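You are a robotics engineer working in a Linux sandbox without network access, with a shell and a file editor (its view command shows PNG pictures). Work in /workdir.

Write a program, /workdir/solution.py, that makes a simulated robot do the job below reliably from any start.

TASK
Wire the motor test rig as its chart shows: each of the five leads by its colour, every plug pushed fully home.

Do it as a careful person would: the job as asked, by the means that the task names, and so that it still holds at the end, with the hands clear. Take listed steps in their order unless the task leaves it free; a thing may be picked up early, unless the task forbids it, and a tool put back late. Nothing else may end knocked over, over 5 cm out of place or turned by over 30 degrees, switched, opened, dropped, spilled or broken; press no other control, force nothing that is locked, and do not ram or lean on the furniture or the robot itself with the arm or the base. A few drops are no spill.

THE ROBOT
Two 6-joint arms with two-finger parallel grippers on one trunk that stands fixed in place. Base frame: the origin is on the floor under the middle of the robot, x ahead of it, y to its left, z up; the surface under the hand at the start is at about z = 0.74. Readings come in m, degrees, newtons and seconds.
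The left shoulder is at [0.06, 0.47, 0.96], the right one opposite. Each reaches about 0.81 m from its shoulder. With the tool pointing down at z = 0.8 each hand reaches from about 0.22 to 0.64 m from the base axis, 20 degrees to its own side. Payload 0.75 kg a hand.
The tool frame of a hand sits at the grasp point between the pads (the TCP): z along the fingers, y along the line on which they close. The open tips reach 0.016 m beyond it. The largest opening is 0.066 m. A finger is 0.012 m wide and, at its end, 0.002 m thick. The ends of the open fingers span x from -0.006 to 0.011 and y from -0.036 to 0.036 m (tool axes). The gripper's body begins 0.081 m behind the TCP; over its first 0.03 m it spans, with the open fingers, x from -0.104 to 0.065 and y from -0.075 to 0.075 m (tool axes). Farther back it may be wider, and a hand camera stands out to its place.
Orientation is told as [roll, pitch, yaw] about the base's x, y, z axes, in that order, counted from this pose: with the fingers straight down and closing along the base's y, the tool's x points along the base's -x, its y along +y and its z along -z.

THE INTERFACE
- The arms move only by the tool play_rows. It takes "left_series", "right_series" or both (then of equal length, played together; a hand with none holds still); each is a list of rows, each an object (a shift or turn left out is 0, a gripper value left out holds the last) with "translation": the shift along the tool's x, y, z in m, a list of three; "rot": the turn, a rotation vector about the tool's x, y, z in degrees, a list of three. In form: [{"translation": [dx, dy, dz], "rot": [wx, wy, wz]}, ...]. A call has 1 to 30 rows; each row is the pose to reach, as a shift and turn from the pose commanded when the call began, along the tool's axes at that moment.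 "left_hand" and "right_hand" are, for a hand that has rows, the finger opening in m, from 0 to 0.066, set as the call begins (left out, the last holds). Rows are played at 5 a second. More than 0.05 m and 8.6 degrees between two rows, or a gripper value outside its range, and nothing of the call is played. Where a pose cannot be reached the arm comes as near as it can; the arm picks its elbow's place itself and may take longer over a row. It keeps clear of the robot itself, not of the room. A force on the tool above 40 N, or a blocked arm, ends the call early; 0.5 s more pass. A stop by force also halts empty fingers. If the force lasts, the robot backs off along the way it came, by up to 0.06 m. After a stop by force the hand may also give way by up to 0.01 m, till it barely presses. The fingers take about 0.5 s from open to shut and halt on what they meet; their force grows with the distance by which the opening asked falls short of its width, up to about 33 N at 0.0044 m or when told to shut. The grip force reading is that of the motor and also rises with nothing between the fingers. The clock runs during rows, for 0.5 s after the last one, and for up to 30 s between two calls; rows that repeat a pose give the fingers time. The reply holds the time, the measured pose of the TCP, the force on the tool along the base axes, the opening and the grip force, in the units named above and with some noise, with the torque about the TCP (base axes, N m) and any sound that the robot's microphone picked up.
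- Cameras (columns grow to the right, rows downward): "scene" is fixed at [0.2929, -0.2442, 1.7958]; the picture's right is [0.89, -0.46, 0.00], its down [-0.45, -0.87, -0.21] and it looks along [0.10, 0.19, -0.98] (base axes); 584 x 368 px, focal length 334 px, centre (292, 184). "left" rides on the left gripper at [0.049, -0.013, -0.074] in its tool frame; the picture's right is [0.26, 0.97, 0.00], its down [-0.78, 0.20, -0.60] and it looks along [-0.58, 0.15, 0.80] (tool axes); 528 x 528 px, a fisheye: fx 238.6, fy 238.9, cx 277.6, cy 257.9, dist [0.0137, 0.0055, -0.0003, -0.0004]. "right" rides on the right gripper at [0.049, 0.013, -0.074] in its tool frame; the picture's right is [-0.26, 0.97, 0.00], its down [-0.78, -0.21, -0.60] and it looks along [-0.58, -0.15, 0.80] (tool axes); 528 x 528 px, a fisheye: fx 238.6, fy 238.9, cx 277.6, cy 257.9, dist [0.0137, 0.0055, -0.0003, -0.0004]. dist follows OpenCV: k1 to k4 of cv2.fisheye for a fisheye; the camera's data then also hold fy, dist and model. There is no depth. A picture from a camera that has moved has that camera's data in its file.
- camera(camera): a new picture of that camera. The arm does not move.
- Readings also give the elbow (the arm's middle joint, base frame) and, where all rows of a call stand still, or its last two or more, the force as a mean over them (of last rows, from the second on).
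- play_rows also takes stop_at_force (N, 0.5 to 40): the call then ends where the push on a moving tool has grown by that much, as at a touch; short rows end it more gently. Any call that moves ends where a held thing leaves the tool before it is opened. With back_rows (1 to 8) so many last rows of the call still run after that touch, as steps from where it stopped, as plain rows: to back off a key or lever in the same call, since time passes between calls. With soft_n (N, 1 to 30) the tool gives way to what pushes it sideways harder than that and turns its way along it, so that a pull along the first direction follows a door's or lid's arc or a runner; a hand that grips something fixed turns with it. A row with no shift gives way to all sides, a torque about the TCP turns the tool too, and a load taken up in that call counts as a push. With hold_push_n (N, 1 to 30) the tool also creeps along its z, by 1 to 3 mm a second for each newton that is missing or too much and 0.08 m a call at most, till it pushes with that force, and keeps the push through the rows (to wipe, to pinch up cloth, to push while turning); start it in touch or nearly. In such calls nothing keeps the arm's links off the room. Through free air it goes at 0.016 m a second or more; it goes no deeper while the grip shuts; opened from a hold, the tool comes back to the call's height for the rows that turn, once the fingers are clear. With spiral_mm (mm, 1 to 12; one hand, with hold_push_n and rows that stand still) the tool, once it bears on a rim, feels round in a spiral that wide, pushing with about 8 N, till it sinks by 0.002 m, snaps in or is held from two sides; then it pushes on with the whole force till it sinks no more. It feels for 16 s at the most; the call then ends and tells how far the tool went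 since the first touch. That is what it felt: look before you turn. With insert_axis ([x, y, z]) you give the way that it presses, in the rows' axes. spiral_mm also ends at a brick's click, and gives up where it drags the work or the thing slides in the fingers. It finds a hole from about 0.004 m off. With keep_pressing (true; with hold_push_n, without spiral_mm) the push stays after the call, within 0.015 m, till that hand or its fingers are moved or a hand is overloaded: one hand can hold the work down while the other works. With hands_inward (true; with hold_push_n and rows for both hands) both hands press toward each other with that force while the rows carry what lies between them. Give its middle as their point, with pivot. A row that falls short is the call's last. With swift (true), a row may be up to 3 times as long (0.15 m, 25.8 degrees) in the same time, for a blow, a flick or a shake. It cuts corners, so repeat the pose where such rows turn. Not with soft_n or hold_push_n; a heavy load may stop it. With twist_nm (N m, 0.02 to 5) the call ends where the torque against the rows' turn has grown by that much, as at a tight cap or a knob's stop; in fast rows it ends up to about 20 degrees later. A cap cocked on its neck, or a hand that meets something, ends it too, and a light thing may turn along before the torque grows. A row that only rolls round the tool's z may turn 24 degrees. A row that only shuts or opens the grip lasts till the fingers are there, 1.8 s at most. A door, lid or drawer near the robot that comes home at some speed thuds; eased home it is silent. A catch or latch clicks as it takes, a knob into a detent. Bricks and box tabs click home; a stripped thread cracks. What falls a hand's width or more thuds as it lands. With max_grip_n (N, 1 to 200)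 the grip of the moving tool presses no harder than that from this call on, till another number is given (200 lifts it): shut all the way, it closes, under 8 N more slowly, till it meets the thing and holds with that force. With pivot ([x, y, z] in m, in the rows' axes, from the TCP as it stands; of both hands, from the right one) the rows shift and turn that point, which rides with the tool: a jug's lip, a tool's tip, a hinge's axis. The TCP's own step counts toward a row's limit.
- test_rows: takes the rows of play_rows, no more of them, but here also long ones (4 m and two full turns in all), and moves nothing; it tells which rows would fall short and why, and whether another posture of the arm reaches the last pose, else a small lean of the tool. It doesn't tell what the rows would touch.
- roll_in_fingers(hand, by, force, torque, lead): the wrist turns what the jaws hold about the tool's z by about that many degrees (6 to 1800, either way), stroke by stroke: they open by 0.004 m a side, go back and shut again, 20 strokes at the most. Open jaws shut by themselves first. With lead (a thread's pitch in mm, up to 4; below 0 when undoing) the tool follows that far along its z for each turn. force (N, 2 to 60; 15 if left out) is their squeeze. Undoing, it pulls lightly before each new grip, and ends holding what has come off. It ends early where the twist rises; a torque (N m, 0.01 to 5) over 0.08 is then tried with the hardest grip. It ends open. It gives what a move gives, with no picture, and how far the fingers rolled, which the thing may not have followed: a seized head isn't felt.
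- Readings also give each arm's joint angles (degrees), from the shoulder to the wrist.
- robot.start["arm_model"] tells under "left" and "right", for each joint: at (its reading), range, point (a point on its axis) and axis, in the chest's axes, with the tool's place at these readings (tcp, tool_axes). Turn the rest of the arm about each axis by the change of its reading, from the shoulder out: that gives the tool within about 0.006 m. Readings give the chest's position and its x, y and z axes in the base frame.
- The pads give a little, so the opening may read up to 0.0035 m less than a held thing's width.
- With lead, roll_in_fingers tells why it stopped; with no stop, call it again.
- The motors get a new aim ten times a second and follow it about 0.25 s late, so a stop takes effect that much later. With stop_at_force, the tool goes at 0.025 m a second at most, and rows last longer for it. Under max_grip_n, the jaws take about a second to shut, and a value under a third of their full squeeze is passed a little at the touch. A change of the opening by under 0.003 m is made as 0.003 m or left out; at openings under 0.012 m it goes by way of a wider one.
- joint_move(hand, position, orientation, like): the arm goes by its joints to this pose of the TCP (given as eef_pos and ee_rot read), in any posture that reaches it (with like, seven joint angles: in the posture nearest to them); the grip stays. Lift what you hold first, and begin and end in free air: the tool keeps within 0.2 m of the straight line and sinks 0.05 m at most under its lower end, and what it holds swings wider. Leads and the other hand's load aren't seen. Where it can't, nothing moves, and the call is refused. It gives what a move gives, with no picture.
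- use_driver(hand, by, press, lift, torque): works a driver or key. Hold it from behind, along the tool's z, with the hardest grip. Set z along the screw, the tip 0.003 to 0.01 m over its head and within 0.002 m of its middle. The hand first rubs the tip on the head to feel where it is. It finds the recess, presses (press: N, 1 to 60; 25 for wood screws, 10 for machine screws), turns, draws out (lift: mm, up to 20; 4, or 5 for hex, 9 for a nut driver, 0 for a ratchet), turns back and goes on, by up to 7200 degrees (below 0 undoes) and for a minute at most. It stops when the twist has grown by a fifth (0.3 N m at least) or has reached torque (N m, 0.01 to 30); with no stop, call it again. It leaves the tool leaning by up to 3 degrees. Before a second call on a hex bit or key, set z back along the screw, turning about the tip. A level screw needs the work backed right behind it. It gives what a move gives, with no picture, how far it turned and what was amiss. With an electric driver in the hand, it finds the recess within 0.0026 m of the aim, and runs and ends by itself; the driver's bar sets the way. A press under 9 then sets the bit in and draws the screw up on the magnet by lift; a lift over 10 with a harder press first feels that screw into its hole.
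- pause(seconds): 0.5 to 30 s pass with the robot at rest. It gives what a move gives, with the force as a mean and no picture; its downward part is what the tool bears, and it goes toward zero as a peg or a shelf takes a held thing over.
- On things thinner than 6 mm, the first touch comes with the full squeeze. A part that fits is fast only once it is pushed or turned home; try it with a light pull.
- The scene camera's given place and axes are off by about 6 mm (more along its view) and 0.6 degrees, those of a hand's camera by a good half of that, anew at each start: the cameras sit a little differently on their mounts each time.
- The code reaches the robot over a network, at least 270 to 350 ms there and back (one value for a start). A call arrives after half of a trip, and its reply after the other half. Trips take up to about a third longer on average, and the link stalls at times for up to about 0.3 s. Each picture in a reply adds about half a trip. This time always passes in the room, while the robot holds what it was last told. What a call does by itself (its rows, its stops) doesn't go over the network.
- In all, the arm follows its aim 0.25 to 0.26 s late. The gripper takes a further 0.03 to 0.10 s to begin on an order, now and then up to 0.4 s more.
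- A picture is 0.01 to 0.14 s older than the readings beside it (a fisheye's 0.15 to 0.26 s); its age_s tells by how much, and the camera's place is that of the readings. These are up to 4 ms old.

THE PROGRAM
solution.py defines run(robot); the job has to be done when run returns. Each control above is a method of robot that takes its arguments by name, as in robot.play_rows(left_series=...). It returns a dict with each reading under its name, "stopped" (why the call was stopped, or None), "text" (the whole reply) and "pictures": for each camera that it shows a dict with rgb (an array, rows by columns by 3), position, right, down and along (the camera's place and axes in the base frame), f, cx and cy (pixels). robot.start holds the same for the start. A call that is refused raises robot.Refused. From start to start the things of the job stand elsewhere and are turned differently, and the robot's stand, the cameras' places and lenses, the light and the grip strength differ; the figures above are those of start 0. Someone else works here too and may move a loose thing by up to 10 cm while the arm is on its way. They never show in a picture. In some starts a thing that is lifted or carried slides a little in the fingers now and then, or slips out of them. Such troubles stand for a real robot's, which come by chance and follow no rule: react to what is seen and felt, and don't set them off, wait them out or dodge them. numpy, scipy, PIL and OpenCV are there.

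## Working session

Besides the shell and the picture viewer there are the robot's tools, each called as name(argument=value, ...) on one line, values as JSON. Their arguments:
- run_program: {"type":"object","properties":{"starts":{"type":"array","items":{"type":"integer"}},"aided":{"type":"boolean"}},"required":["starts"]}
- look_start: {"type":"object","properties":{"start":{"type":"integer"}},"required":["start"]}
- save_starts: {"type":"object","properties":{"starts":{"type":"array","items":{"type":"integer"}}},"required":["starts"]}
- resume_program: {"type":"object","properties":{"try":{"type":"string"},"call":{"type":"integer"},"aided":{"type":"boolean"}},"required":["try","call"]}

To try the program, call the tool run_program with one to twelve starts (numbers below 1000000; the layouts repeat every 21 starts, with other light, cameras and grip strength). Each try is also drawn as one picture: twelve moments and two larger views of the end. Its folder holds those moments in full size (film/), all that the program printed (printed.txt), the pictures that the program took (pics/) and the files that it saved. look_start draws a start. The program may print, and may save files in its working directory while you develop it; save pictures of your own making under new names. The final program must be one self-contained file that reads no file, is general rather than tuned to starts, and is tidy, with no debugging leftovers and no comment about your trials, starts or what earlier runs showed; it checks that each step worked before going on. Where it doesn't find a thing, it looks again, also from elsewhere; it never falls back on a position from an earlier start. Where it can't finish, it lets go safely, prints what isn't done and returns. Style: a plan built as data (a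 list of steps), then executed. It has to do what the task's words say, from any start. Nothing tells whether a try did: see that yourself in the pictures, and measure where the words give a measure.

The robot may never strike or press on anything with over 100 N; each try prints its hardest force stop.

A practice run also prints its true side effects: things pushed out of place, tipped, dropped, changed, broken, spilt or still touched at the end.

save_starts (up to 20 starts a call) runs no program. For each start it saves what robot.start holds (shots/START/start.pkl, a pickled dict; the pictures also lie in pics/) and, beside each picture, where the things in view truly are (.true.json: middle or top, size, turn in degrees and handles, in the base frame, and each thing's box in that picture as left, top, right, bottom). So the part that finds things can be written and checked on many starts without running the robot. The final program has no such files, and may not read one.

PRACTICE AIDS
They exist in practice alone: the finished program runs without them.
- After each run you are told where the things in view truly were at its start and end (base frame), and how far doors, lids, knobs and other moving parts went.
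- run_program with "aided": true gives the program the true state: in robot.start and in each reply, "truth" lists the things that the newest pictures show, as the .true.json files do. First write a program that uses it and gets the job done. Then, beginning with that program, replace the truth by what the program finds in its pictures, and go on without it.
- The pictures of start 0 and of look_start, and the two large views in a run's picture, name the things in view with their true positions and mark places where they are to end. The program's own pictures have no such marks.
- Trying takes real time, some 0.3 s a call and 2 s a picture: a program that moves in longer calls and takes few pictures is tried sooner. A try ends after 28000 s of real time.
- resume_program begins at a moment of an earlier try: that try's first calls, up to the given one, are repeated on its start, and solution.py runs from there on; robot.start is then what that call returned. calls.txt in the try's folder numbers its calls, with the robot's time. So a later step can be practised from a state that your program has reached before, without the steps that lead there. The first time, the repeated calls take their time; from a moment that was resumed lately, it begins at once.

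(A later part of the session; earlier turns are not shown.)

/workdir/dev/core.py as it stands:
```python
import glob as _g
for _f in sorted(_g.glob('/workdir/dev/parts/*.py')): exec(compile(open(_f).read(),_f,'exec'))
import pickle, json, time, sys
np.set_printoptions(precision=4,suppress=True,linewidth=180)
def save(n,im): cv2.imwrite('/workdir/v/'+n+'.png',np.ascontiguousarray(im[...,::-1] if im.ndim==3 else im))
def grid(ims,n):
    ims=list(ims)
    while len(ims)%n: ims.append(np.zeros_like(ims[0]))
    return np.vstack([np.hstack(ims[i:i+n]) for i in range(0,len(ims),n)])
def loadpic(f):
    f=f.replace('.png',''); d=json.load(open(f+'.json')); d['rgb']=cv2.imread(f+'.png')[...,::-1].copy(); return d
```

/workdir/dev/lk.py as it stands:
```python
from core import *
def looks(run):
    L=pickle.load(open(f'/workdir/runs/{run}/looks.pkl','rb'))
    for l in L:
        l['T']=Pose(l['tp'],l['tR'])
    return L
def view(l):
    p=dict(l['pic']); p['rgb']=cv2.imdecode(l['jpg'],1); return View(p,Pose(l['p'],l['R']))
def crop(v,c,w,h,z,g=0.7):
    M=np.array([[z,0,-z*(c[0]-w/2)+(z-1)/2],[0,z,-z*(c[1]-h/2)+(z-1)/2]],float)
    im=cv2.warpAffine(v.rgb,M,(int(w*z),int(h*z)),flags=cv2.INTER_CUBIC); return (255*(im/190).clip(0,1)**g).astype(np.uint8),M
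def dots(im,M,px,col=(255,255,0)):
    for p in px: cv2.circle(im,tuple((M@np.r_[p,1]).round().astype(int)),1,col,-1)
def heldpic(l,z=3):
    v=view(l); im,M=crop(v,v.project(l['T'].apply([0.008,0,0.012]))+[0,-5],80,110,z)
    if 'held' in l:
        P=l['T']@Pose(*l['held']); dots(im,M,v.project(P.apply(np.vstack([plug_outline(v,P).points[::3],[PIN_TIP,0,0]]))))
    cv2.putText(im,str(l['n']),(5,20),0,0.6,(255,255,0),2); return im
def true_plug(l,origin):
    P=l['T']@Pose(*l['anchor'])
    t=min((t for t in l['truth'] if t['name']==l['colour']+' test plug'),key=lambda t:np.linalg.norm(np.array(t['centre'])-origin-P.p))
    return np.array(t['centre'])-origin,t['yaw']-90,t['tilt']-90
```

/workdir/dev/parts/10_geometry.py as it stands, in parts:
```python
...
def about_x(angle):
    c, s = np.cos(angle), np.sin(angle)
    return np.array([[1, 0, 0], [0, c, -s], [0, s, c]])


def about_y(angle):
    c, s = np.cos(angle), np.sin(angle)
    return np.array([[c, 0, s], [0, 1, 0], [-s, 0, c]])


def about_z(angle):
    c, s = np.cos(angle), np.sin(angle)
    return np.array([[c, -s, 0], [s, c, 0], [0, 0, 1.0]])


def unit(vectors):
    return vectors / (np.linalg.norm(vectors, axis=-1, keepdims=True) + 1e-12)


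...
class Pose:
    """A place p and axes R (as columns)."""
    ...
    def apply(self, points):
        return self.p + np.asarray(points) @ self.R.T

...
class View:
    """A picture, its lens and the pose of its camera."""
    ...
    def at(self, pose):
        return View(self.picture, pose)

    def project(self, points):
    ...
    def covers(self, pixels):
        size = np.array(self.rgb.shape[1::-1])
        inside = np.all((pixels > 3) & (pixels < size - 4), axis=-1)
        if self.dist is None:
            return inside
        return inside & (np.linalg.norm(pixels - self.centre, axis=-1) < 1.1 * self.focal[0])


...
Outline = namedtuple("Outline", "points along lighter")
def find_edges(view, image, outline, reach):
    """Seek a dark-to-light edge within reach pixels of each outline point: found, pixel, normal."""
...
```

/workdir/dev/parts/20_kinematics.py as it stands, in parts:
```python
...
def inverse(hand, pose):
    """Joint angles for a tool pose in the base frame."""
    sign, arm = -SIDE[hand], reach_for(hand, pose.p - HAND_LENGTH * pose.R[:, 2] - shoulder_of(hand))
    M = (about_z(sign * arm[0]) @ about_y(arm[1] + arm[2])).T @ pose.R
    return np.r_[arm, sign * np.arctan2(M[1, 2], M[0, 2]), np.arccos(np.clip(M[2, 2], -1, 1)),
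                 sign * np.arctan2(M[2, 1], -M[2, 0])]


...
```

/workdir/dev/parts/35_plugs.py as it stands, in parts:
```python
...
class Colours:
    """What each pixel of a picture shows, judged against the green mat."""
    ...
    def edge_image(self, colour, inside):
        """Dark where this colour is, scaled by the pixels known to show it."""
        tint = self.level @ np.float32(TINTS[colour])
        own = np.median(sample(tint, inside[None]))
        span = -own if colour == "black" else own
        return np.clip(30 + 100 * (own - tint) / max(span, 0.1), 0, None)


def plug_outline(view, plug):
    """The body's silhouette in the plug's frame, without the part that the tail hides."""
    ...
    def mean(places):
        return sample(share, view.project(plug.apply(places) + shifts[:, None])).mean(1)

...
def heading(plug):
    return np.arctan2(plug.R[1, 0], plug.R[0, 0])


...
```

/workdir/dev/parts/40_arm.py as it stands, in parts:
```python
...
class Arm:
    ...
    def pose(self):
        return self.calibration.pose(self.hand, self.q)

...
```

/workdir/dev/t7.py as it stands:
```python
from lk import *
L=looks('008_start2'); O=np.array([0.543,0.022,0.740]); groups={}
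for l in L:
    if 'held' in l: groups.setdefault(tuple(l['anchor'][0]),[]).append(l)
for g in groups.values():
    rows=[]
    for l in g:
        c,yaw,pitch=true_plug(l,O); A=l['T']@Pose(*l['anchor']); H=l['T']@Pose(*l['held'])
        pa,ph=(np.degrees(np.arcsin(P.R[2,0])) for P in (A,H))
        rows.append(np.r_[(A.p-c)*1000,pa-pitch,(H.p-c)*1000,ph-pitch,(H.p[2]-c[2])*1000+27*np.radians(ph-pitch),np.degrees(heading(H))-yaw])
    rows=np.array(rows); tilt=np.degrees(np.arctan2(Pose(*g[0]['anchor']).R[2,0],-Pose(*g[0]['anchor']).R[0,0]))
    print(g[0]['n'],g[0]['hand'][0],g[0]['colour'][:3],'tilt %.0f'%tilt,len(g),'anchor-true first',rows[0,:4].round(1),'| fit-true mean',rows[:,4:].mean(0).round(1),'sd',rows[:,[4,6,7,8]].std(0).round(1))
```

View /workdir/start0/pics/000_scene.png

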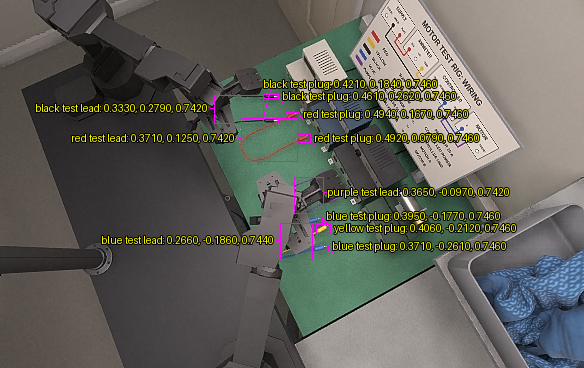

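```bash
cd /workdir/dev; python t7.py; cat > t8.py <<'E'
from lk import *
L=looks('008_start2'); groups={}
for l in L:
    if 'held' in l: groups.setdefault(tuple(l['anchor'][0]),[]).append(l)
ims=[heldpic(g[0],3) for g in groups.values()]
save('a',grid(ims[:21],7))
E
python t8.py
```

```text
32 l red tilt 30 1 anchor-true first [  0.1  -0.2   6.4 -17. ] | fit-true mean [  3.4  -0.9   5.9 -19.2  -3.1   0.5] sd [0. 0. 0. 0.]
43 l red tilt 30 8 anchor-true first [  0.3   0.2   2.8 -11. ] | fit-true mean [-2.8 -0.5  3.  -6.6 -0.2 -0.1] sd [0.9 0.3 2.7 1.3]
126 l yel tilt 50 1 anchor-true first [ 0.9 -0.2  0.5  0.2] | fit-true mean [ 1.2 -0.2  0.6 -0.6  0.3  0. ] sd [0. 0. 0. 0.]
149 r yel tilt 30 8 anchor-true first [-0.5 -0.   0.7 -6. ] | fit-true mean [-1.1  0.2  1.4  0.9  1.8  0.1] sd [0.2 0.4 0.7 0.3]
215 l bla tilt 30 1 anchor-true first [ 1.4 -0.5  0.3  3.4] | fit-true mean [ 0.1 -0.4  0.4  0.8  0.8 -1.1] sd [0. 0. 0. 0.]
236 l bla tilt 35 3 anchor-true first [ 2.4 -0.7 -0.9  3.9] | fit-true mean [ 1.9 -0.2 -0.3  5.3  2.2 -1.2] sd [1.8 0.5 3.3 1.9]
272 r blu tilt 30 8 anchor-true first [ 0.6  0.5 -0.3 -0.2] | fit-true mean [-0.4  0.2  0.4  3.7  2.1  0.2] sd [0.7 0.2 1.5 0.8]
339 r blu tilt 30 8 anchor-true first [ 0.6  0.4 -0.6  1.8] | fit-true mean [ 0.7  0.2 -0.   5.1  2.4  0.1] sd [0.8 0.3 2.1 0.8]
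405 r pur tilt 35 8 anchor-true first [ 0.3  0.6 -0.5 -1.1] | fit-true mean [-0.   0.2  0.5  1.3  1.1  0.1] sd [0.4 0.3 0.9 0.6]
472 r pur tilt 30 8 anchor-true first [-1.5  0.7  0.9 -5.1] | fit-true mean [-1.5  0.3  2.   0.8  2.3 -0.1] sd [0.5 0.4 1.2 0.8]
538 l red tilt 30 2 anchor-true first [ 0.9 -0.6  1.   2.2] | fit-true mean [-0.8 -0.4  0.9  0.2  1.  -0.8] sd [0.1 0.3 0.2 0.4]
566 l red tilt 30 1 anchor-true first [0.8 0.2 0.2 1. ] | fit-true mean [-0.6  0.4  0.6  0.9  1.  -0.9] sd [0. 0. 0. 0.]
590 r yel tilt 30 8 anchor-true first [-1.2  0.2  0.6 -2.9] | fit-true mean [-1.9  0.3  1.9  1.1  2.4 -0.2] sd [0.3 0.4 0.5 0.5]
673 r blu tilt 30 8 anchor-true first [-1.  -0.1  0.4 -0.7] | fit-true mean [-1.   0.2  1.   1.8  1.9  0.4] sd [0.4 0.3 0.7 0.4]
738 r blu tilt 30 8 anchor-true first [-0.3  0.  -0.  -0.1] | fit-true mean [-0.8  0.2  1.3  1.3  1.9 -0.1] sd [0.5 0.6 1.  0.3]
808 r pur tilt 30 8 anchor-true first [-0.9  0.4 -0.6 -2.1] | fit-true mean [-0.9  0.2  1.2  1.3  1.8  0. ] sd [0.4 0.6 0.6 0.6]
877 r pur tilt 30 8 anchor-true first [-1.4  1.1  0.7 -5.2] | fit-true mean [-0.9  0.1  2.1  0.2  2.2  0.3] sd [1.  0.5 3.1 1.8]
947 r yel tilt 31 8 anchor-true first [-0.3  0.7 -0.2 -1.1] | fit-true mean [-0.6  0.2  0.9  1.8  1.8 -0.1] sd [0.2 0.2 0.4 0.3]
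1031 r blu tilt 30 8 anchor-true first [ 0.   0.9 -1.4  4. ] | fit-true mean [-0.4  0.4  0.   7.4  3.5  0.2] sd [0.8 0.4 1.8 1. ]
1111 r blu tilt 30 8 anchor-true first [-1.4  0.5  0.3  2.4] | fit-true mean [-0.2  0.2  0.6  3.5  2.2  0.1] sd [0.4 0.3 0.5 0.4]
1176 r pur tilt 30 8 anchor-true first [-1.6  0.7  1.5 -5.1] | fit-true mean [-3.1  0.7  2.8 -0.5  2.5  0.1] sd [0.4 0.3 0.8 0.6]
1246 r yel tilt 30 1 anchor-true first [-5.6  0.3 -4.3  0.8] | fit-true mean [-3.6  0.6 -4.4  1.4 -3.7 -2. ] sd [0. 0. 0. 0.]
1276 r blu tilt 30 8 anchor-true first [ 0.2  0.8  0.3 -1.1] | fit-true mean [-1.2  0.3  1.1 -0.9  0.6 -0.3] sd [0.4 0.2 0.8 0.2]
1341 r blu tilt 25 8 anchor-true first [ 0.3  0.4 -0.1  1. ] | fit-true mean [-0.3  0.4  1.2  1.1  1.7 -0.5] sd [0.7 0.7 0.7 0.4]
1408 r pur tilt 30 8 anchor-true first [-1.5  0.6  1.8 -2.1] | fit-true mean [-2.2  0.4  2.3  0.9  2.7  0.1] sd [0.4 0.3 0.6 0.5]
```

View /workdir/v/a.png

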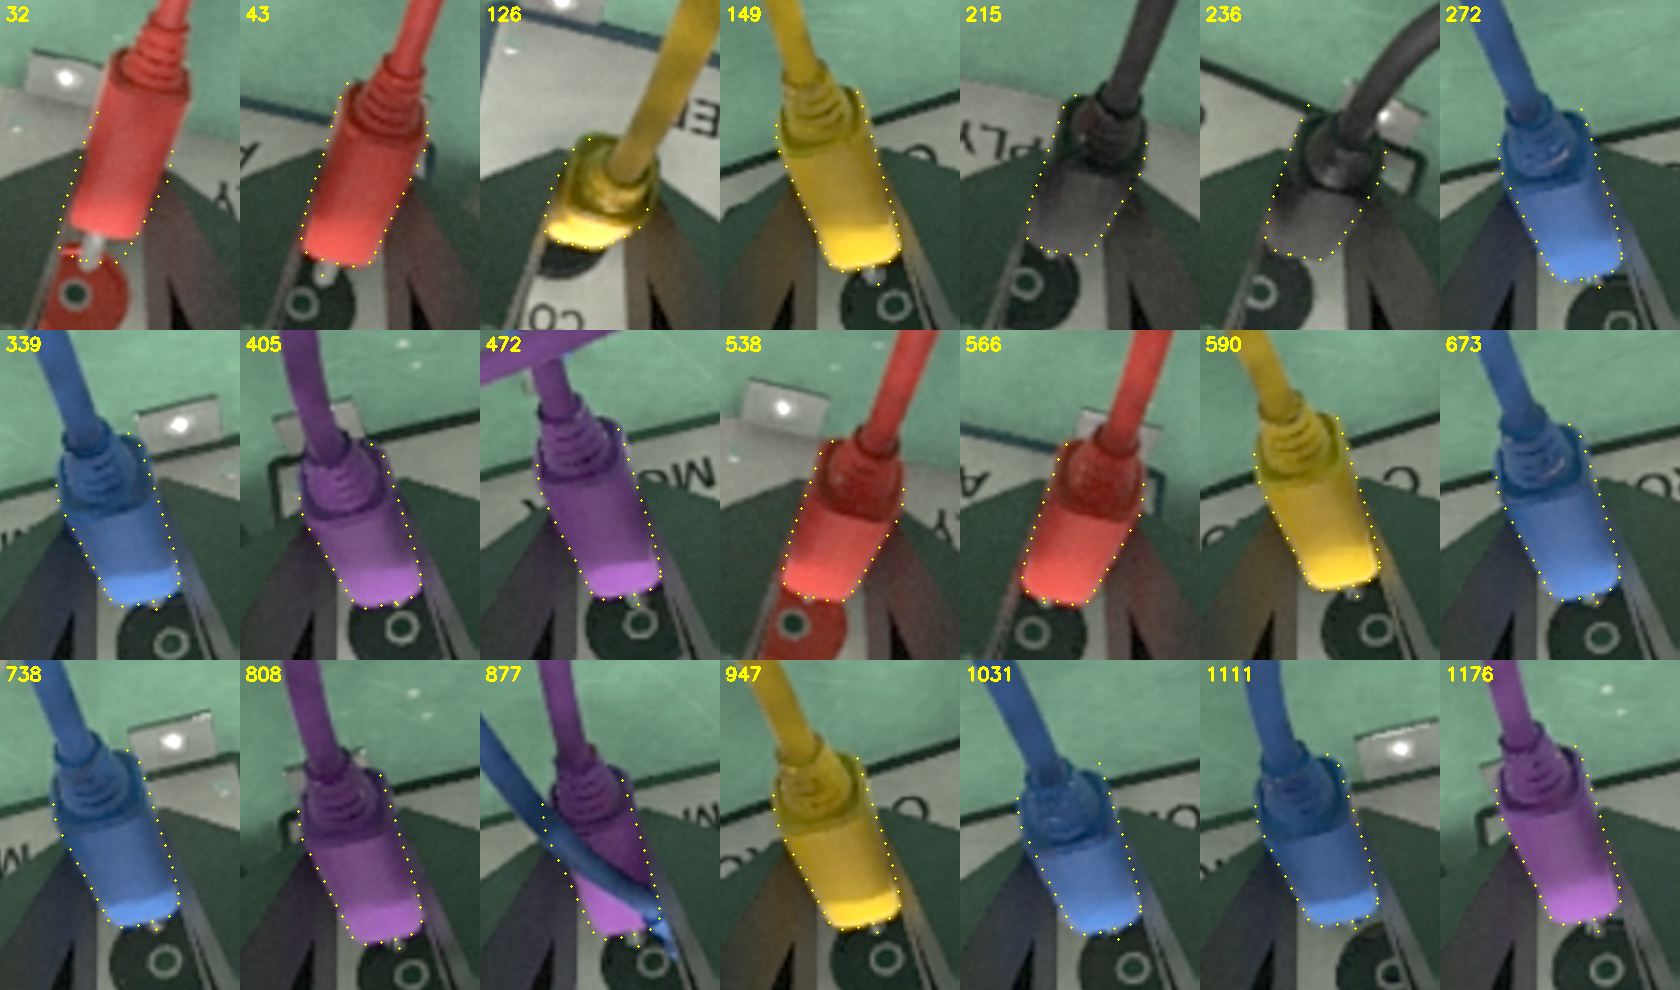

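```bash
cd /workdir/dev; cat > t9.py <<'E'
from lk import *
L=looks('008_start2'); O=np.array([0.543,0.022,0.740]); C=[]
for l in L:
    v=View(dict(l['pic'],rgb=np.zeros((528,528,3),np.uint8)),Pose(l['p'],l['R']))
    for t in l['truth'] or []:
        if 'plug' not in t['name'] or 'black' in t['name']: continue
        c=np.array(t['centre'])-O; d=c-l['p']; P=Pose(c,about_z(np.radians(t['yaw']-90)))
        side=abs(unit(d)@P.R[:,0]); px=v.project(c)
        if np.linalg.norm(d)<0.14 and np.linalg.norm(c-l['tp'])>0.025 and v.covers(px): C.append((side+8*np.linalg.norm(d),l['n'],t['name'],c,side,np.linalg.norm(d),l))
C.sort(key=lambda c:c[0]); ims=[]; seen=set()
for s,n,name,c,side,dist,l in C:
    key=(name,tuple((c*200).round()))
    if key in seen: continue
    seen.add(key); v=view(l); im,M=crop(v,v.project(c),130,130,3); cv2.putText(im,f'{n} {side:.2f} {dist:.3f}',(5,20),0,0.6,(255,255,0),2); ims.append(im)
    if len(ims)==12: break
save('a',grid(ims,4))
print([t for t in L[20]['truth'] if 'plug' in t['name']][:2])
E
python t9.py
```

```text
[{'name': 'red test plug', 'centre': [0.502, 0.227, 0.746], 'size': [0.012, 0.012, 0.05], 'yaw': 91.0, 'tilt': 90, 'foot_top_z': [0.74, 0.752]}, {'name': 'red test plug', 'centre': [0.497, 0.16, 0.746], 'size': [0.012, 0.012, 0.05], 'yaw': 102.0, 'tilt': 90, 'foot_top_z': [0.74, 0.752]}]
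```

View /workdir/v/a.png

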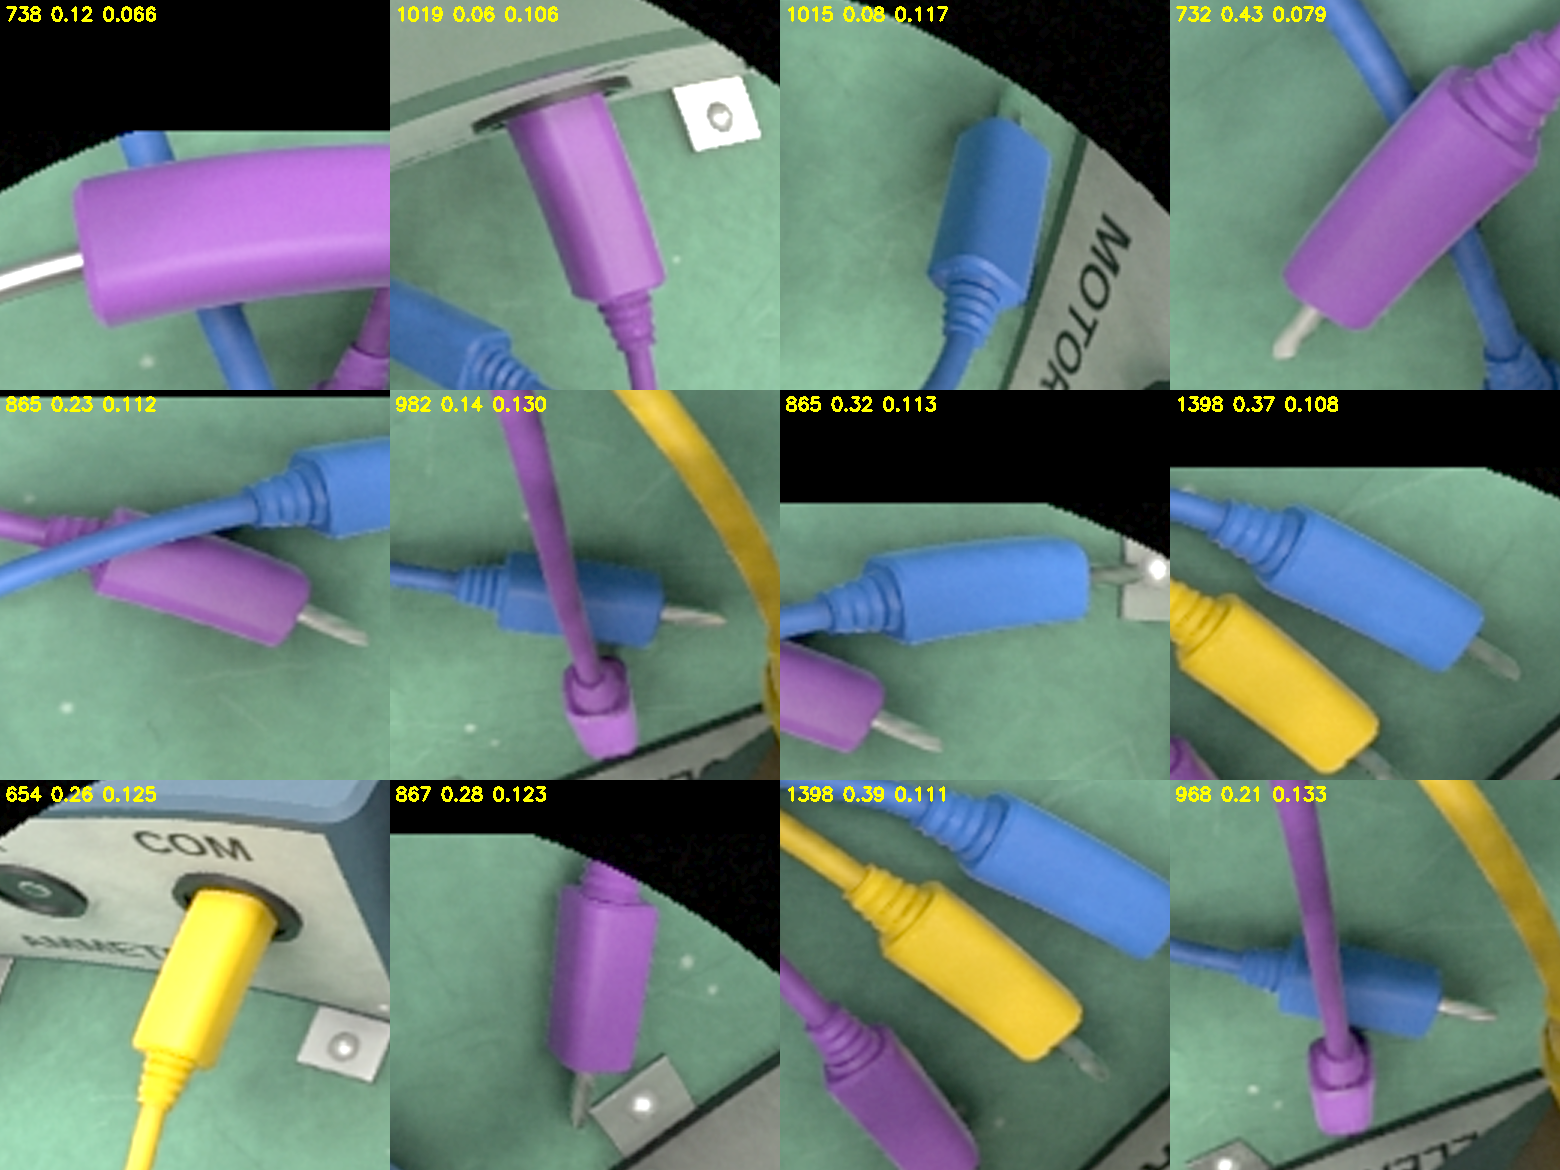

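```bash
cd /workdir/dev; cat > t10.py <<'E'
from lk import *
from scipy.optimize import least_squares
L=looks('008_start2'); O=np.array([0.543,0.022,0.740]); D=[]
def clear_of_fingers(view,pts,opening,colour):
    depths = np.arange(-0.02, 0.03 if colour == "black" else 0.0001, 0.001)
    probes = pts[:, None] + unit(pts - view.pose.p)[:, None] * depths[:, None]
    x, y, back = probes[..., 0], np.abs(probes[..., 1]), 0.016 - probes[..., 2]
    return ~np.any((back > -0.0007) & (x < 0.0103 + 0.21 * back) & (x > -0.0014 - 0.1 * back) & (y > opening / 2), 1)
for l in L:
    if 'held' not in l or l['colour']=='black' or l['n'] in (32,1246) or 870<l['n']<930: continue
    c,yaw,pitch=true_plug(l,O); H=l['T']@Pose(*l['held']); v=view(l)
    roll=np.arcsin(H.R[2,1]); P=Pose(c,about_z(heading(H))@about_y(-np.radians(pitch))@about_x(roll))
    col=Colours(v.rgb); inside=np.linspace([-0.008, 0, 0.003], [0.008, 0, 0.003], 15)
    img=col.edge_image(l['colour'],v.project(H.apply(inside)))
    pts,al,out=plug_outline(v,H); placed=Outline(H.apply(pts),al@H.R.T,out@H.R.T)
    f,px,nm=find_edges(v,img,placed,3)
    f&=clear_of_fingers(v.at(l['T'].inverse()@v.pose),l['T'].inverse().apply(placed.points),l['opening'],l['colour'])
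    r=((px-v.project(P.apply(pts)))*nm).sum(1); r2=((px-v.project(H.apply(pts)))*nm).sum(1)
    front=(pts[:,0]>0.013)&(np.abs(pts[:,1])<0.004)&f; back=(pts[:,0]<-0.013)&(pts[:,2]<-0.004)&f
    s=np.abs(pts[:,0])<0.013
    parts=[front,back,s&f&(pts[:,1]>0)&(pts[:,0]>0),s&f&(pts[:,1]<0)&(pts[:,0]>0),s&f&(pts[:,1]>0)&(pts[:,0]<0),s&f&(pts[:,1]<0)&(pts[:,0]<0)]
    D.append((l['hand'],l['colour'],l['n'],[np.median(r[m]) if m.any() else np.nan for m in parts],[np.median(r2[m]) if m.any() else np.nan for m in parts],[m.sum() for m in parts],pitch))
print('front back fL fR bL bR')
for key in sorted({d[:2] for d in D}):
    S=[d for d in D if d[:2]==key]
    print(key,len(S),np.nanmean([d[3] for d in S],0).round(2),np.nanstd([d[3] for d in S],0).round(2),'fit',np.nanmean([d[4] for d in S],0).round(2),np.mean([d[5] for d in S],0).round(0))
print([(d[2],d[6]) for d in D])
E
python t10.py 2>&1 | grep -v Warn
```

```text
  print(key,len(S),np.nanmean([d[3] for d in S],0).round(2),np.nanstd([d[3] for d in S],0).round(2),'fit',np.nanmean([d[4] for d in S],0).round(2),np.mean([d[5] for d in S],0).round(0))
  var = nanvar(a, axis=axis, dtype=dtype, out=out, ddof=ddof,
front back fL fR bL bR
('left', 'red') 11 [0.82 0.45 0.75  nan 0.84 0.36] [0.6  0.56 0.71  nan 0.88 0.76] fit [ 0.17  0.72  0.3    nan -0.4   0.3 ] [9. 0. 9. 0. 7. 7.]
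('left', 'yellow') 1 [1.18  nan 0.55  nan 1.08  nan] [ 0. nan  0. nan  0. nan] fit [-0.02   nan -0.12   nan  0.03   nan] [10.  0.  4.  0.  4.  0.]
('right', 'blue') 64 [ 1.92 -0.02  0.7   0.27  1.22  0.31] [0.89 0.81 0.78 0.68 0.85 0.77] fit [ 0.06 -0.11  0.18  0.11  0.57  0.71] [10.  1.  0.  8.  7.  5.]
('right', 'purple') 40 [1.77 0.5   nan 0.37 1.54 0.38] [0.8  0.94  nan 0.72 0.81 0.8 ] fit [0.07 0.28  nan 0.09 0.87 0.1 ] [10.  0.  0.  9.  6.  8.]
('right', 'yellow') 24 [1.69 0.63  nan 0.01 1.07 0.12] [0.72 0.7   nan 0.64 0.75 0.72] fit [ 0.08  0.11   nan -0.08  0.41  0.19] [10.  1.  0.  8.  8.  8.]
[(43, 11), (50, 4), (57, 6), (64, 9), (71, 9), (78, 6), (85, 6), (92, 7), (126, 0), (149, 6), (156, -2), (163, 0), (170, -1), (177, -1), (184, -1), (191, 0), (198, -1), (272, 0), (279, -5), (286, -5), (293, -2), (300, -4), (307, -3), (314, -6), (321, -2), (339, -2), (346, -4), (353, -7), (360, -3), (367, -7), (374, -5), (381, -7), (389, -3), (405, 1), (412, -1), (419, -2), (426, -1), (433, 0), (440, -1), (447, 0), (454, -1), (472, 5), (479, 2), (486, -1), (493, 0), (500, -1), (507, -1), (514, -1), (521, -1), (538, -2), (545, 0), (566, -1), (590, 3), (597, 0), (604, -1), (611, -1), (618, -1), (625, -1), (632, -1), (639, -2), (673, 1), (680, 0), (687, -2), (694, -3), (701, -2), (708, -1), (715, -1), (722, 0), (738, 0), (745, 0), (752, 2), (759, -2), (766, -2), (773, -2), (780, -2), (787, -1), (808, 2), (815, 2), (822, -1), (829, -1), (836, -1), (843, -2), (850, -1), (857, 0), (947, 1), (954, -1), (961, -2), (968, -2), (975, -1), (982, -2), (989, -1), (996, -2), (1031, -4), (1038, -8), (1045, -8), (1052, -8), (1059, -9), (1066, -5), (1073, -8), (1080, -4), (1111, -3), (1118, -3), (1125, -3), (1132, -4), (1139, -3), (1146, -3), (1153, -3), (1160, -4), (1176, 5), (1183, 5), (1190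, 0), (1197, 0), (1204, 0), (1211, 5), (1218, 0), (1225, 1), (1276, 1), (1283, 3), (1290, 1), (1297, 2), (1304, 0), (1311, 1), (1318, 1), (1325, 0), (1341, -1), (1348, -1), (1355, 0), (1362, -2), (1369, 0), (1376, -2), (1383, -1), (1390, 0), (1408, 2), (1415, 0), (1422, -1), (1429, 0), (1436, -1), (1443, 2), (1450, -1), (1457, -2)]
```

```bash
cd /workdir; awk '$1>=120 && $1<=135 || $1>=146 && $1<=163 || $1>=210 && $1<=266' runs/008_start2/log.txt | cut -c1-200 | grep -v sight; grep -n "press [0-9][0-9]\|press 8\|snap" runs/008_start2/log.txt | awk '$2>500' | cut -c1-200
```

```text
120   215       true yellow [-119.5 -120.9    4.3] [0.424, -0.101, 0.746] -17.0 90
121   218   glide [-126.4 -118.7   19. ] err [-0.7  0.2 -1.1] [0.1 0.2 0.3] dq 0.04 0.43 0.78 0.60 0.65 -0.13 F [-2.7  5.8  3.4]
122   219   grip 0 0.0109 [-127.2 -119.1   18.1]
123   221   glide [-132.2 -119.1   58.1] err [ 1.2  0.2 -1.5] [ 0.3 -0.1 -0.1] dq -0.10 2.60 -0.12 0.06 -0.18 0.22 F [ 2.8 -6.3 -3.8]
123   221  picked [ -3.5   0.  -14.5] y0 p-49.8 r0
123   221  insert 5 y 0.052 roll -0.0
124   225   travel left [-61.7  52.   60. ] err [1.7 0.4 1. ] [ 0. -0.  0.] dq 0.20 0.30 0.76 0.52 0.39 -0.43 F [-2.6  2.6  2.1]
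125   226   glide [-52.7  52.   60. ] err [ 0.7  0.5 -0.2] [-0.1 -0.1  0. ] dq 0.30 0.36 1.01 -0.27 0.33 0.71 F [-2.5  3.7  1.7]
126   226       true yellow [-43.6  55.2  46.3] [0.5, 0.075, 0.788] 0.0 90
126   226     held [0.3 0.  0.1] y-0 p-0.8 r0 tip [ 0.3 -0.  -0.3] 0.8 0.0109
127   228   glide [-45.2  52.   59.8] err [ 1.2 -0.5  1.4] [ 0.2  0.  -0.3] dq 0.23 0.27 0.76 0.59 -0.31 -0.29 F [-2.3  4.7  0.7]
128   230   glide [-39.2  52.   59.8] err [-0.3  0.2 -1.3] [-0.1  0.1 -0.1] dq 0.23 0.33 1.08 -0.14 0.05 0.66 F [-2.3  4.2  2.1]
129   231   glide [-34.2  52.   59.8] err [-0.5 -0.5 -0.4] [-0.1  0.   0. ] dq 0.32 0.36 0.99 0.01 -0.23 0.57 F [-2.8  3.8  1.8]
130   233   press 3 x 5.1 tip [ 4.3 51.5 47.4] err [-0.8 -0.3 -0.6] [ 0.2  0.1 -0.3] dq 1.50 0.39 1.31 0.36 -0.06 0.30 F [-9.5  5.3  2.8]
131   234   press 8 x 7.3 tip [ 7.8 51.4 47.4] err [ 0.5 -0.3 -0.7] [ 0.3 -0.  -0.6] dq 3.34 0.62 1.49 0.75 -0.38 0.12 F [-9.8  1.3 -1.3]
132   236       !! ['heard: snap']
132   236   press 13 x 10.8 tip [13.4 51.4 47.5] err [ 2.5 -0.1 -0.7] [ 0.5 -0.3 -0.9] dq 5.11 0.93 1.55 1.03 -0.67 -0.13 F [-14.3   2.3  -2.6]
133   238   press 0 x -14.0 tip [-13.6  52.1  47.8] err [ 0.4  0.2 -0.2] [ 0.4 -0.1 -0.6] dq 0.04 1.25 0.69 -0.10 -0.29 -0.14 F [ 2.1  0.  -3.7]
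134   239   grip 0.021 0.0211 [-22.9  53.2  59.5]
135   241   glide [-34.9  53.2  89.5] err [ 0.6  0.6 -0.2] [ 0.   0.2 -0.1] dq -0.19 2.16 0.03 0.23 -0.35 0.15 F [ 3.2 -4.3 -3.1]
146   264   glide [-143.4 -200.8   63.5] err [-0.6 -0.4 -1. ] [ 0.   0.1 -0.4] dq -0.15 1.98 -0.09 0.06 -0.13 0.31 F [ 2.9  4.  -2.7]
146   264  picked [ -6.3   0.  -14.4] y0 p-29.7 r0
146   264  insert 7 y -0.057 roll 6.0
147   269   travel right [-54.6 -58.6  63.6] err [-0.7 -1.8 -1.4] [-0.3  0.   0.2] dq -0.17 0.19 0.46 0.08 0.08 -0.15 F [0.6 1.1 1.8]
148   271   glide [-45.6 -58.6  63.6] err [-0.  -0.4 -0.7] [-0.3  0.1 -0.1] dq 0.23 0.52 0.49 -0.13 0.31 0.21 F [-3.3 -4.4  1. ]
149   271       true yellow [-43.7 -54.8  44.6] [0.5, -0.035, 0.786] -1.0 96
149   271     held [-0.6 -0.2  0.5] y0 p8.0 r0 tip [-0.9 -0.2  4.3] 0.7 0.0109
150   274   glide [-34.8 -58.4  63.1] err [ 0.8 -1.3 -0.4] [ 0.   0.1 -0.2] dq 0.05 0.41 0.71 0.00 -0.01 0.17 F [-5.1 -5.   0.3]
151   276   glide [-28.8 -58.4  63.1] err [-0.3 -0.3 -0.3] [-0.   0.1 -0.2] dq 0.13 0.41 0.72 -0.05 0.07 0.39 F [-4.5 -5.4  1.2]
152   277   glide [-23.8 -58.4  63.1] err [-3.9  1.8 -1.8] [-0.2  0.5 -0.1] dq 0.49 0.60 0.53 0.12 0.57 0.62 F [-7.1 -5.2  0.9]
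153   279   press 2 x 2.1 tip [ -1.6 -53.8  45.4] err [-3.6  3.  -2.4] [-0.2  0.4  0.6] dq 1.31 0.94 0.38 0.79 0.74 0.05 F [-9.  -5.   1.6]
154   280   glide [-51.8 -58.4  63.1] err [-0.6 -1.6 -1.6] [-0.2  0.  -0. ] dq -0.16 2.23 0.42 0.15 0.06 0.06 F [ 5.5  6.1 -3.9]
155   282   glide [-42.8 -58.4  63.1] err [ 0.  -0.4  0.4] [-0.3  0.   0.5] dq 0.09 0.46 0.60 0.10 0.35 -0.18 F [-4.7 -3.3  1.2]
156   282       true yellow [-43.7 -54.7  45.6] [0.5, -0.035, 0.787] 0.0 88
156   282     held [-1.1 -0.   0.8] y-0 p6.3 r0 tip [-1.3 -0.1  3.8] 0.93 0.0109
157   284   glide [-34.8 -58.5  62.7] err [-0.6 -0.6 -0.7] [-0.2  0.4  0.3] dq 0.02 0.51 0.58 0.69 0.40 -0.73 F [-3.3 -3.7  1.2]
158   286   glide [-28.8 -58.5  62.7] err [-0.3  0.8  0.1] [-0.2 -0.4  0.5] dq 0.23 0.42 0.82 -0.11 -0.03 0.19 F [-3.  -4.3  0.9]
159   287   glide [-23.8 -58.5  62.7] err [-4.2  3.1 -1.2] [-0.2  0.1  0.4] dq 0.65 0.54 0.72 0.01 0.32 0.34 F [-7.8 -5.5  1.3]
160   289   press 2 x 2.1 tip [ -2.  -52.8  46.5] err [-4.1  4.  -1.4] [-0.1  0.2  0.5] dq 1.46 0.82 0.55 0.66 0.65 0.16 F [-6.6 -1.5  2.7]
161   290   glide [-51.8 -58.5  62.7] err [ 1.  -0.2 -0.5] [ 0.2  0.1 -0. ] dq -0.30 2.35 0.03 0.49 0.10 -0.38 F [ 5.8  5.3 -2.9]
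162   292   glide [-42.8 -58.5  62.7] err [0.3 0.5 0. ] [ 0.1 -0.3 -0.1] dq 0.22 0.45 0.92 -0.35 -0.18 0.73 F [-3.4 -5.6  0.4]
163   292       true yellow [-42.7 -54.6  44.5] [0.501, -0.035, 0.786] 0.0 90
163   292     held [-0.7 -0.1  0.7] y-0 p7.4 r0 tip [-0.9 -0.2  4.2] 0.89 0.0109
210   365   glide [-74.1 287.9  19.7] err [ 1.4 -0.2  1.2] [-0.  -0.2 -0.1] dq -0.11 0.16 0.06 0.09 0.23 0.11 F [1.  0.  1.2]
211   367   grip 0 0.0109 [-73.2 287.5  20.7]
212   369   glide [-78.2 287.5  60.7] err [1.6 0.1 0.9] [-0.1 -0.2 -0.2] dq -0.26 1.57 0.00 -0.04 -0.47 0.16 F [ 3.2 -1.4 -3.2]
212   369  picked [ -6.5   0.  -13.4] y0 p-30.0 r0
212   369  insert 1 y 0.255 roll -0.0
213   372   travel left [-54.  255.   62.9] err [ 0.5  1.3 -0.4] [ 0.3 -0.1  0.1] dq 0.26 0.30 0.05 -0.57 0.43 0.80 F [1.4 0.  1. ]
214   374   glide [-45.  255.   62.9] err [0.4 1.5 1. ] [ 0.3 -0.4 -0. ] dq 0.27 0.04 1.21 -1.32 -0.30 1.30 F [-3.2  0.9  1.1]
215   374       true black  [-44.8 259.4  47.3] [0.499, 0.279, 0.789] 1.0 87
215   374     held [-1.3  0.1  0.1] y-0 p-2.7 r-0 tip [-1.3  0.1 -1.1] 0.52 0.0109
216   376   glide [-36.4 254.9  62.7] err [1.8 0.1 1.4] [-0.2 -0.2  0.1] dq 0.07 0.08 0.86 0.48 0.19 -0.16 F [-1.6  1.   0.5]
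217   377   glide [-30.4 254.9  62.7] err [0.7 1.5 0.3] [ 0.2 -0.  -0. ] dq 0.10 0.07 0.95 -0.07 -0.26 0.05 F [-2.6  1.3  1.9]
218   379   glide [-25.4 254.9  62.7] err [-1.3 -0.6 -0.2] [ 0.2 -0.  -0.2] dq 0.39 0.02 1.16 -0.60 -0.23 0.68 F [-5.5  1.8  2.9]
219   380   press 2 x 2.1 tip [  2.2 254.4  47.9] err [ 0.1 -0.6 -0.1] [0.  0.2 0. ] dq 0.62 0.22 1.05 0.64 -0.04 -0.24 F [-5.7  1.4  1.1]
220   382   press 3 x 5.1 tip [  6.1 254.6  48. ] err [ 1.  -0.5  0. ] [ 0.2 -0.   0. ] dq 0.83 0.35 1.05 0.06 0.06 0.33 F [-8.6  1.3  1.2]
221   384   press 8 x 9.1 tip [  7.8 254.3  47.8] err [-1.3 -0.6 -0.2] [ 0.3  0.1 -0.2] dq 1.93 0.37 1.91 0.62 0.25 0.20 F [-16.6   3.    3.4]
222   385       !! ['heard: snap']
222   385   press 13 x 10.8 tip [ 12.2 254.3  47.7] err [ 1.4 -0.5 -0.3] [ 0.7 -0.1 -0.8] dq 2.72 0.89 1.96 1.11 0.36 -0.72 F [-17.    0.6  -2. ]
223   387   press 0 x -14.0 tip [-14.8 254.7  47.8] err [-0.8 -0.4 -0.3] [ 0.4 -0.1 -0.2] dq 0.21 0.93 0.69 -0.76 0.12 0.73 F [-1.9 -0.2 -0.2]
224   388   grip 0.021 0.0211 [-14.8 255.8  62.6]
225   390   glide [-26.8 255.8  92.6] err [-0.  -0.  -0.6] [ 0.2  0.1 -0.1] dq -0.15 1.85 -0.03 -0.14 -0.14 0.14 F [ 3.2 -2.3 -3. ]
226   390       true black  [-14.7 257.3  46.3] [0.529, 0.277, 0.788] 0.0 90
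226   390     saw red [-44.6 137.7   6. ] y11 p-0.4 r0 0.65; red [-40.2 204.8   6. ] y1 p-0.1 r1 0.80;
226   390  inserted
226   390 PLUG_IN black 6 0
226   390  pick left black [-99.  371.5   6.4] y18 p0.7 r1 tilt 35
227   394   travel left [-102.4  370.4   70.2] err [ 0.3 -0.4 -0.8] [ 0.1  0.3 -0.2] dq 0.17 0.22 -0.21 1.11 0.13 -1.01 F [ 0.1 -0.9  1.7]
228   394       true black  [-99.6 375.3   4.3] [0.444, 0.395, 0.746] 18.0 90
228   394     saw black [-98.7 372.6   6.3] y18 p1.0 r2 0.88;
229   397   glide [-102.2  371.5   37.1] err [-0.1 -0.6  0.8] [ 0.1 -0.  -0.2] dq 0.19 -0.08 0.00 0.72 -0.14 -0.53 F [ 0.5 -0.1  1.8]
230   397       true black  [-99.6 375.3   4.3] [0.444, 0.395, 0.746] 18.0 90
231   400   glide [-102.3  371.5   18.8] err [-0.4  0.1  0.1] [ 0.2 -0.  -0.2] dq -0.13 -0.04 0.11 0.35 -0.08 -0.24 F [ 0.7 -0.2  3. ]
232   401   grip 0 0.0109 [-103.1  370.9   19. ]
233   403   glide [-108.1  370.9   59. ] err [ 0.4  0.1 -0.7] [-0.  -0.   0.2] dq -0.14 1.59 -0.05 -0.25 0.33 0.50 F [ 2.8 -0.8 -3. ]
233   403  picked [ -4.4   0.  -14.1] y0 p-35.1 r0
233   403  insert 6 y -0.013 roll -12.0
234   408   travel left [-57.4 -10.1  61.8] err [-2.   2.4 -4.9] [ 0.4 -0.   0.1] dq -0.03 0.07 0.83 -0.52 -0.02 0.83 F [-0.4 -1.1  1.1]
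235   410   glide [-48.4 -10.1  61.8] err [-0.4  1.1 -3.2] [ 0.3  0.2 -0. ] dq 0.15 0.22 1.13 -0.14 -0.11 0.26 F [-3.4  4.2  0.8]
236   410       true black  [-46.8  -8.7  44.3] [0.497, 0.011, 0.786] 1.0 86
236   410     held [-2.7  0.2  0. ] y-0 p1.4 r0 tip [-2.7  0.2  0.7] 0.63 0.0109
237   413   glide [-37.4 -10.3  61.9] err [ 0.8  1.1 -0.8] [ 0.1  0.  -0.1] dq 0.03 0.13 1.18 -0.15 -0.22 0.10 F [-2.   2.7  1.2]
238   414   glide [-31.4 -10.3  61.9] err [ 0.4  1.1 -0.8] [ 0.1 -0.  -0.1] dq -0.01 0.06 1.40 -0.21 -0.39 0.10 F [-3.7  5.7  0.6]
239   415   glide [-26.4 -10.3  61.9] err [-3.8 -2.1 -2.5] [ 0.   0.3 -0.4] dq 0.37 0.16 1.54 0.02 -0.47 0.12 F [-6.2  5.4  1. ]
240   417   press 2 x 2.1 tip [ -1.8 -15.6  45.2] err [-3.8 -2.5 -2.6] [ 0.3  0.3 -0.4] dq 1.34 0.47 1.30 0.57 0.02 -0.16 F [-8.2  5.4  0.7]
241   419   glide [-54.4 -10.3  61.9] err [1.  1.8 0.3] [ 0.2  0.1 -0.1] dq -0.34 2.31 0.14 0.65 0.33 -0.70 F [ 3.7 -5.4 -3. ]
242   420   glide [-45.4 -10.3  61.9] err [ 0.2 -0.6 -0.6] [-0.1 -0.1  0. ] dq 0.07 0.28 1.26 -0.19 -0.44 0.28 F [-4.4  5.3  0.8]
243   420       true black  [-43.8 -11.7  46.3] [0.5, 0.008, 0.788] 1.0 85
243   420     held [1.4 0.3 0.4] y-0 p5.9 r0 tip [1.3 0.3 3.2] 0.39 0.0109
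244   423   glide [-40.4 -10.4  62. ] err [-0.2 -0.4  0.1] [-0.1  0.1  0.1] dq 0.07 0.24 1.21 0.03 -0.33 0.24 F [-4.2  5.2  2.1]
245   425   glide [-34.4 -10.4  62. ] err [ 0.5 -0.5  0. ] [ 0.1  0.  -0.1] dq 0.06 0.40 0.88 0.05 -0.12 -0.04 F [-3.8  5.4  0.4]
246   426   glide [-29.4 -10.4  62. ] err [0.3 0.7 0.2] [ 0.  -0.  -0.1] dq -0.01 0.18 1.32 0.01 -0.39 -0.02 F [-5.2  5.1  1.7]
247   428   press 3 x 5.1 tip [  2.5 -13.7  47.7] err [-2.5 -0.6 -0.2] [ 0.2  0.2 -0.3] dq 1.55 0.19 1.62 0.73 -0.03 -0.18 F [-11.8   6.4   2.5]
248   429   glide [-57.4 -10.4  62. ] err [-0.7  0.4  0.5] [ 0.  -0.1 -0. ] dq -0.18 2.14 0.49 0.24 0.10 -0.12 F [ 4.  -6.1 -2.8]
249   431   glide [-48.4 -10.4  62. ] err [ 0.1 -0.3 -0.3] [ 0.1  0.  -0. ] dq 0.04 0.38 0.97 0.09 -0.12 -0.11 F [-3.7  5.   1.2]
250   431       true black  [-47.8 -10.7  46.3] [0.496, 0.009, 0.788] 1.0 80
250   431     held [-0.3  0.2 -0.1] y-0 p-2.9 r0 tip [-0.4  0.1 -1.5] 0.38 0.0109
251   435   glide [-40.8 -10.3  61.7] err [ 0.9 -0.   0.2] [-0.  0. -0.] dq -0.30 0.39 0.03 0.61 0.23 -0.54 F [ 1.3 -0.4  0.8]
252   436   glide [-34.8 -10.3  61.7] err [0.7 0.1 0.2] [0.  0.  0.1] dq -0.02 0.39 0.86 0.18 -0.05 -0.18 F [-2.6  3.5  1.9]
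253   438   glide [-29.8 -10.3  61.7] err [-1.6 -1.2 -0.2] [-0.2  0.1 -0. ] dq 0.16 0.30 1.11 0.13 -0.24 0.12 F [-4.7  5.4  1.8]
254   439   press 2 x 2.1 tip [  2.1 -13.2  46.4] err [-0.  -0.2 -1.5] [ 0.1  0.1 -0. ] dq 0.99 0.64 0.89 0.63 0.01 -0.19 F [-5.2  4.2  0.3]
255   441   press 3 x 5.1 tip [  3.2 -13.4  46.1] err [-1.8 -0.3 -1.8] [ 0.3  0.1 -0.2] dq 1.59 0.51 1.29 0.66 -0.00 -0.20 F [-6.2  4.4 -0.7]
256   442   press 8 x 6.2 tip [  5.8 -13.1  46.6] err [-0.6 -0.  -1.6] [ 0.5 -0.4 -0.4] dq 3.81 0.71 1.60 0.69 -0.14 0.21 F [-6.8  0.1 -3.5]
257   444   press 13 x 8.8 tip [  8.8 -13.4  47.1] err [-0.  -0.1 -1.3] [ 0.8 -0.6 -0.8] dq 6.05 0.86 1.89 1.24 -0.22 -0.15 F [-15.5   0.8  -3.9]
258   446       !! ['stopped in row 4 (left hand): the arm was blocked; the commanded pose is now the measured one']
258   446 RECOVER Halted('stopped in row 4 (left hand): the arm was blocked; the commanded pose is now the measured one')
259   447   grip 0.026 0.026 [-19.   -9.6  61.8]
260   450   glide [-39.   -9.6 121.8] err [ 0.5 -3.3 13.9] [-1.2 -1.2 -0.3] dq -0.09 0.98 0.36 -0.52 -0.63 0.50 F [ 4.5 -5.3 -2.1]
261   451 PLUG_IN blue 8 0
262   455   travel left [-213.7  330.3  218.3] err [ 0.2  0.9 -0.7] [ 0.2  0.1 -0.3] dq -0.06 0.81 0.28 -0.10 -0.29 -0.27 F [ 3.  -2.1 -0.4]
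262   455  pick right blue [-114.9 -277.4    6. ] y-27 p-0.5 r0 tilt 30
263   460   travel right [-116.2 -276.7   69.9] err [ 0.   2.1 -0.2] [ 0.1 -0.   0.6] dq -0.07 0.34 -0.05 0.39 0.15 -0.62 F [0.3 0.2 2. ]
264   460       true blue t [-116.8 -275.7    4.3] [0.427, -0.256, 0.746] -27.0 90
264   460     saw black [ -75.3 -365.7    6.1] y85 p-0.9 r1 0.54; black [ -24.1 -278.2    6. ] y158 p0.4 r2 0.40; blue [-154.5 -355.5    6.1] y-27 p-0.3 r1 0.85; blue [-115.7 -276.6    6.5] y-27 p0.5 
265   463   glide [-117.3 -275.8   37.4] err [0.7 0.7 0.4] [ 0.2 -0.   0.4] dq -0.32 0.18 0.06 0.36 0.02 -0.68 F [1.  1.7 2. ]
266   463       true blue t [-116.8 -275.7    4.4] [0.427, -0.256, 0.746] -27.0 90
785:551   903   press 8 x 8.0 tip [  7.6 206.4  48. ] err [-0.3 -0.6  0.1] [ 0.2  0.2 -0. ] dq 2.29 0.64 1.52 0.87 0.46 0.26 F [-16.8   2.7   2.3]
786:552   905       !! ['heard: snap']
787:552   905   press 13 x 10.6 tip [ 12.  206.4  48.2] err [ 1.4 -0.5  0.1] [ 0.3 -0.  -0.4] dq 3.32 0.97 1.83 1.19 0.36 0.07 F [-19.2  -0.3  -1.4]
819:572   936   press 8 x 8.0 tip [  7.9 139.3  48.2] err [-0.1 -0.6  0.1] [ 0.2 -0.2 -0.2] dq 2.80 0.61 1.55 0.65 0.19 0.54 F [-15.8   4.    2.8]
820:573   938       !! ['heard: snap']
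821:573   938   press 13 x 10.9 tip [ 12.4 139.2  48. ] err [ 1.4 -0.5 -0.2] [ 0.4 -0.4 -0.9] dq 4.16 0.92 1.83 1.38 0.13 -0.18 F [-18.6   2.7  -0.4]
1351:931  1524   press 8 x 7.1 tip [   7.2 -256.9   48.2] err [0.  0.3 0.2] [-0.1  0.  -0.3] dq 1.89 0.83 1.37 0.77 0.70 0.54 F [-19.1  -3.7   6.1]
1352:932  1526   press 13 x 10.2 tip [   7.9 -256.9   48.3] err [-2.3 -0.   0.3] [-0.6  0.1  0.5] dq 3.10 0.79 2.30 1.28 1.14 0.02 F [-27.8  -7.3   5. ]
1353:933  1528       !! ['heard: snap']
1354:933  1528   press 17 x 10.9 tip [  15.  -256.6   50.6] err [4.  0.1 2.4] [-0.4 -0.4  0.7] dq 3.53 1.31 1.72 2.09 1.33 -0.77 F [-24.   -3.5   0.5]
```

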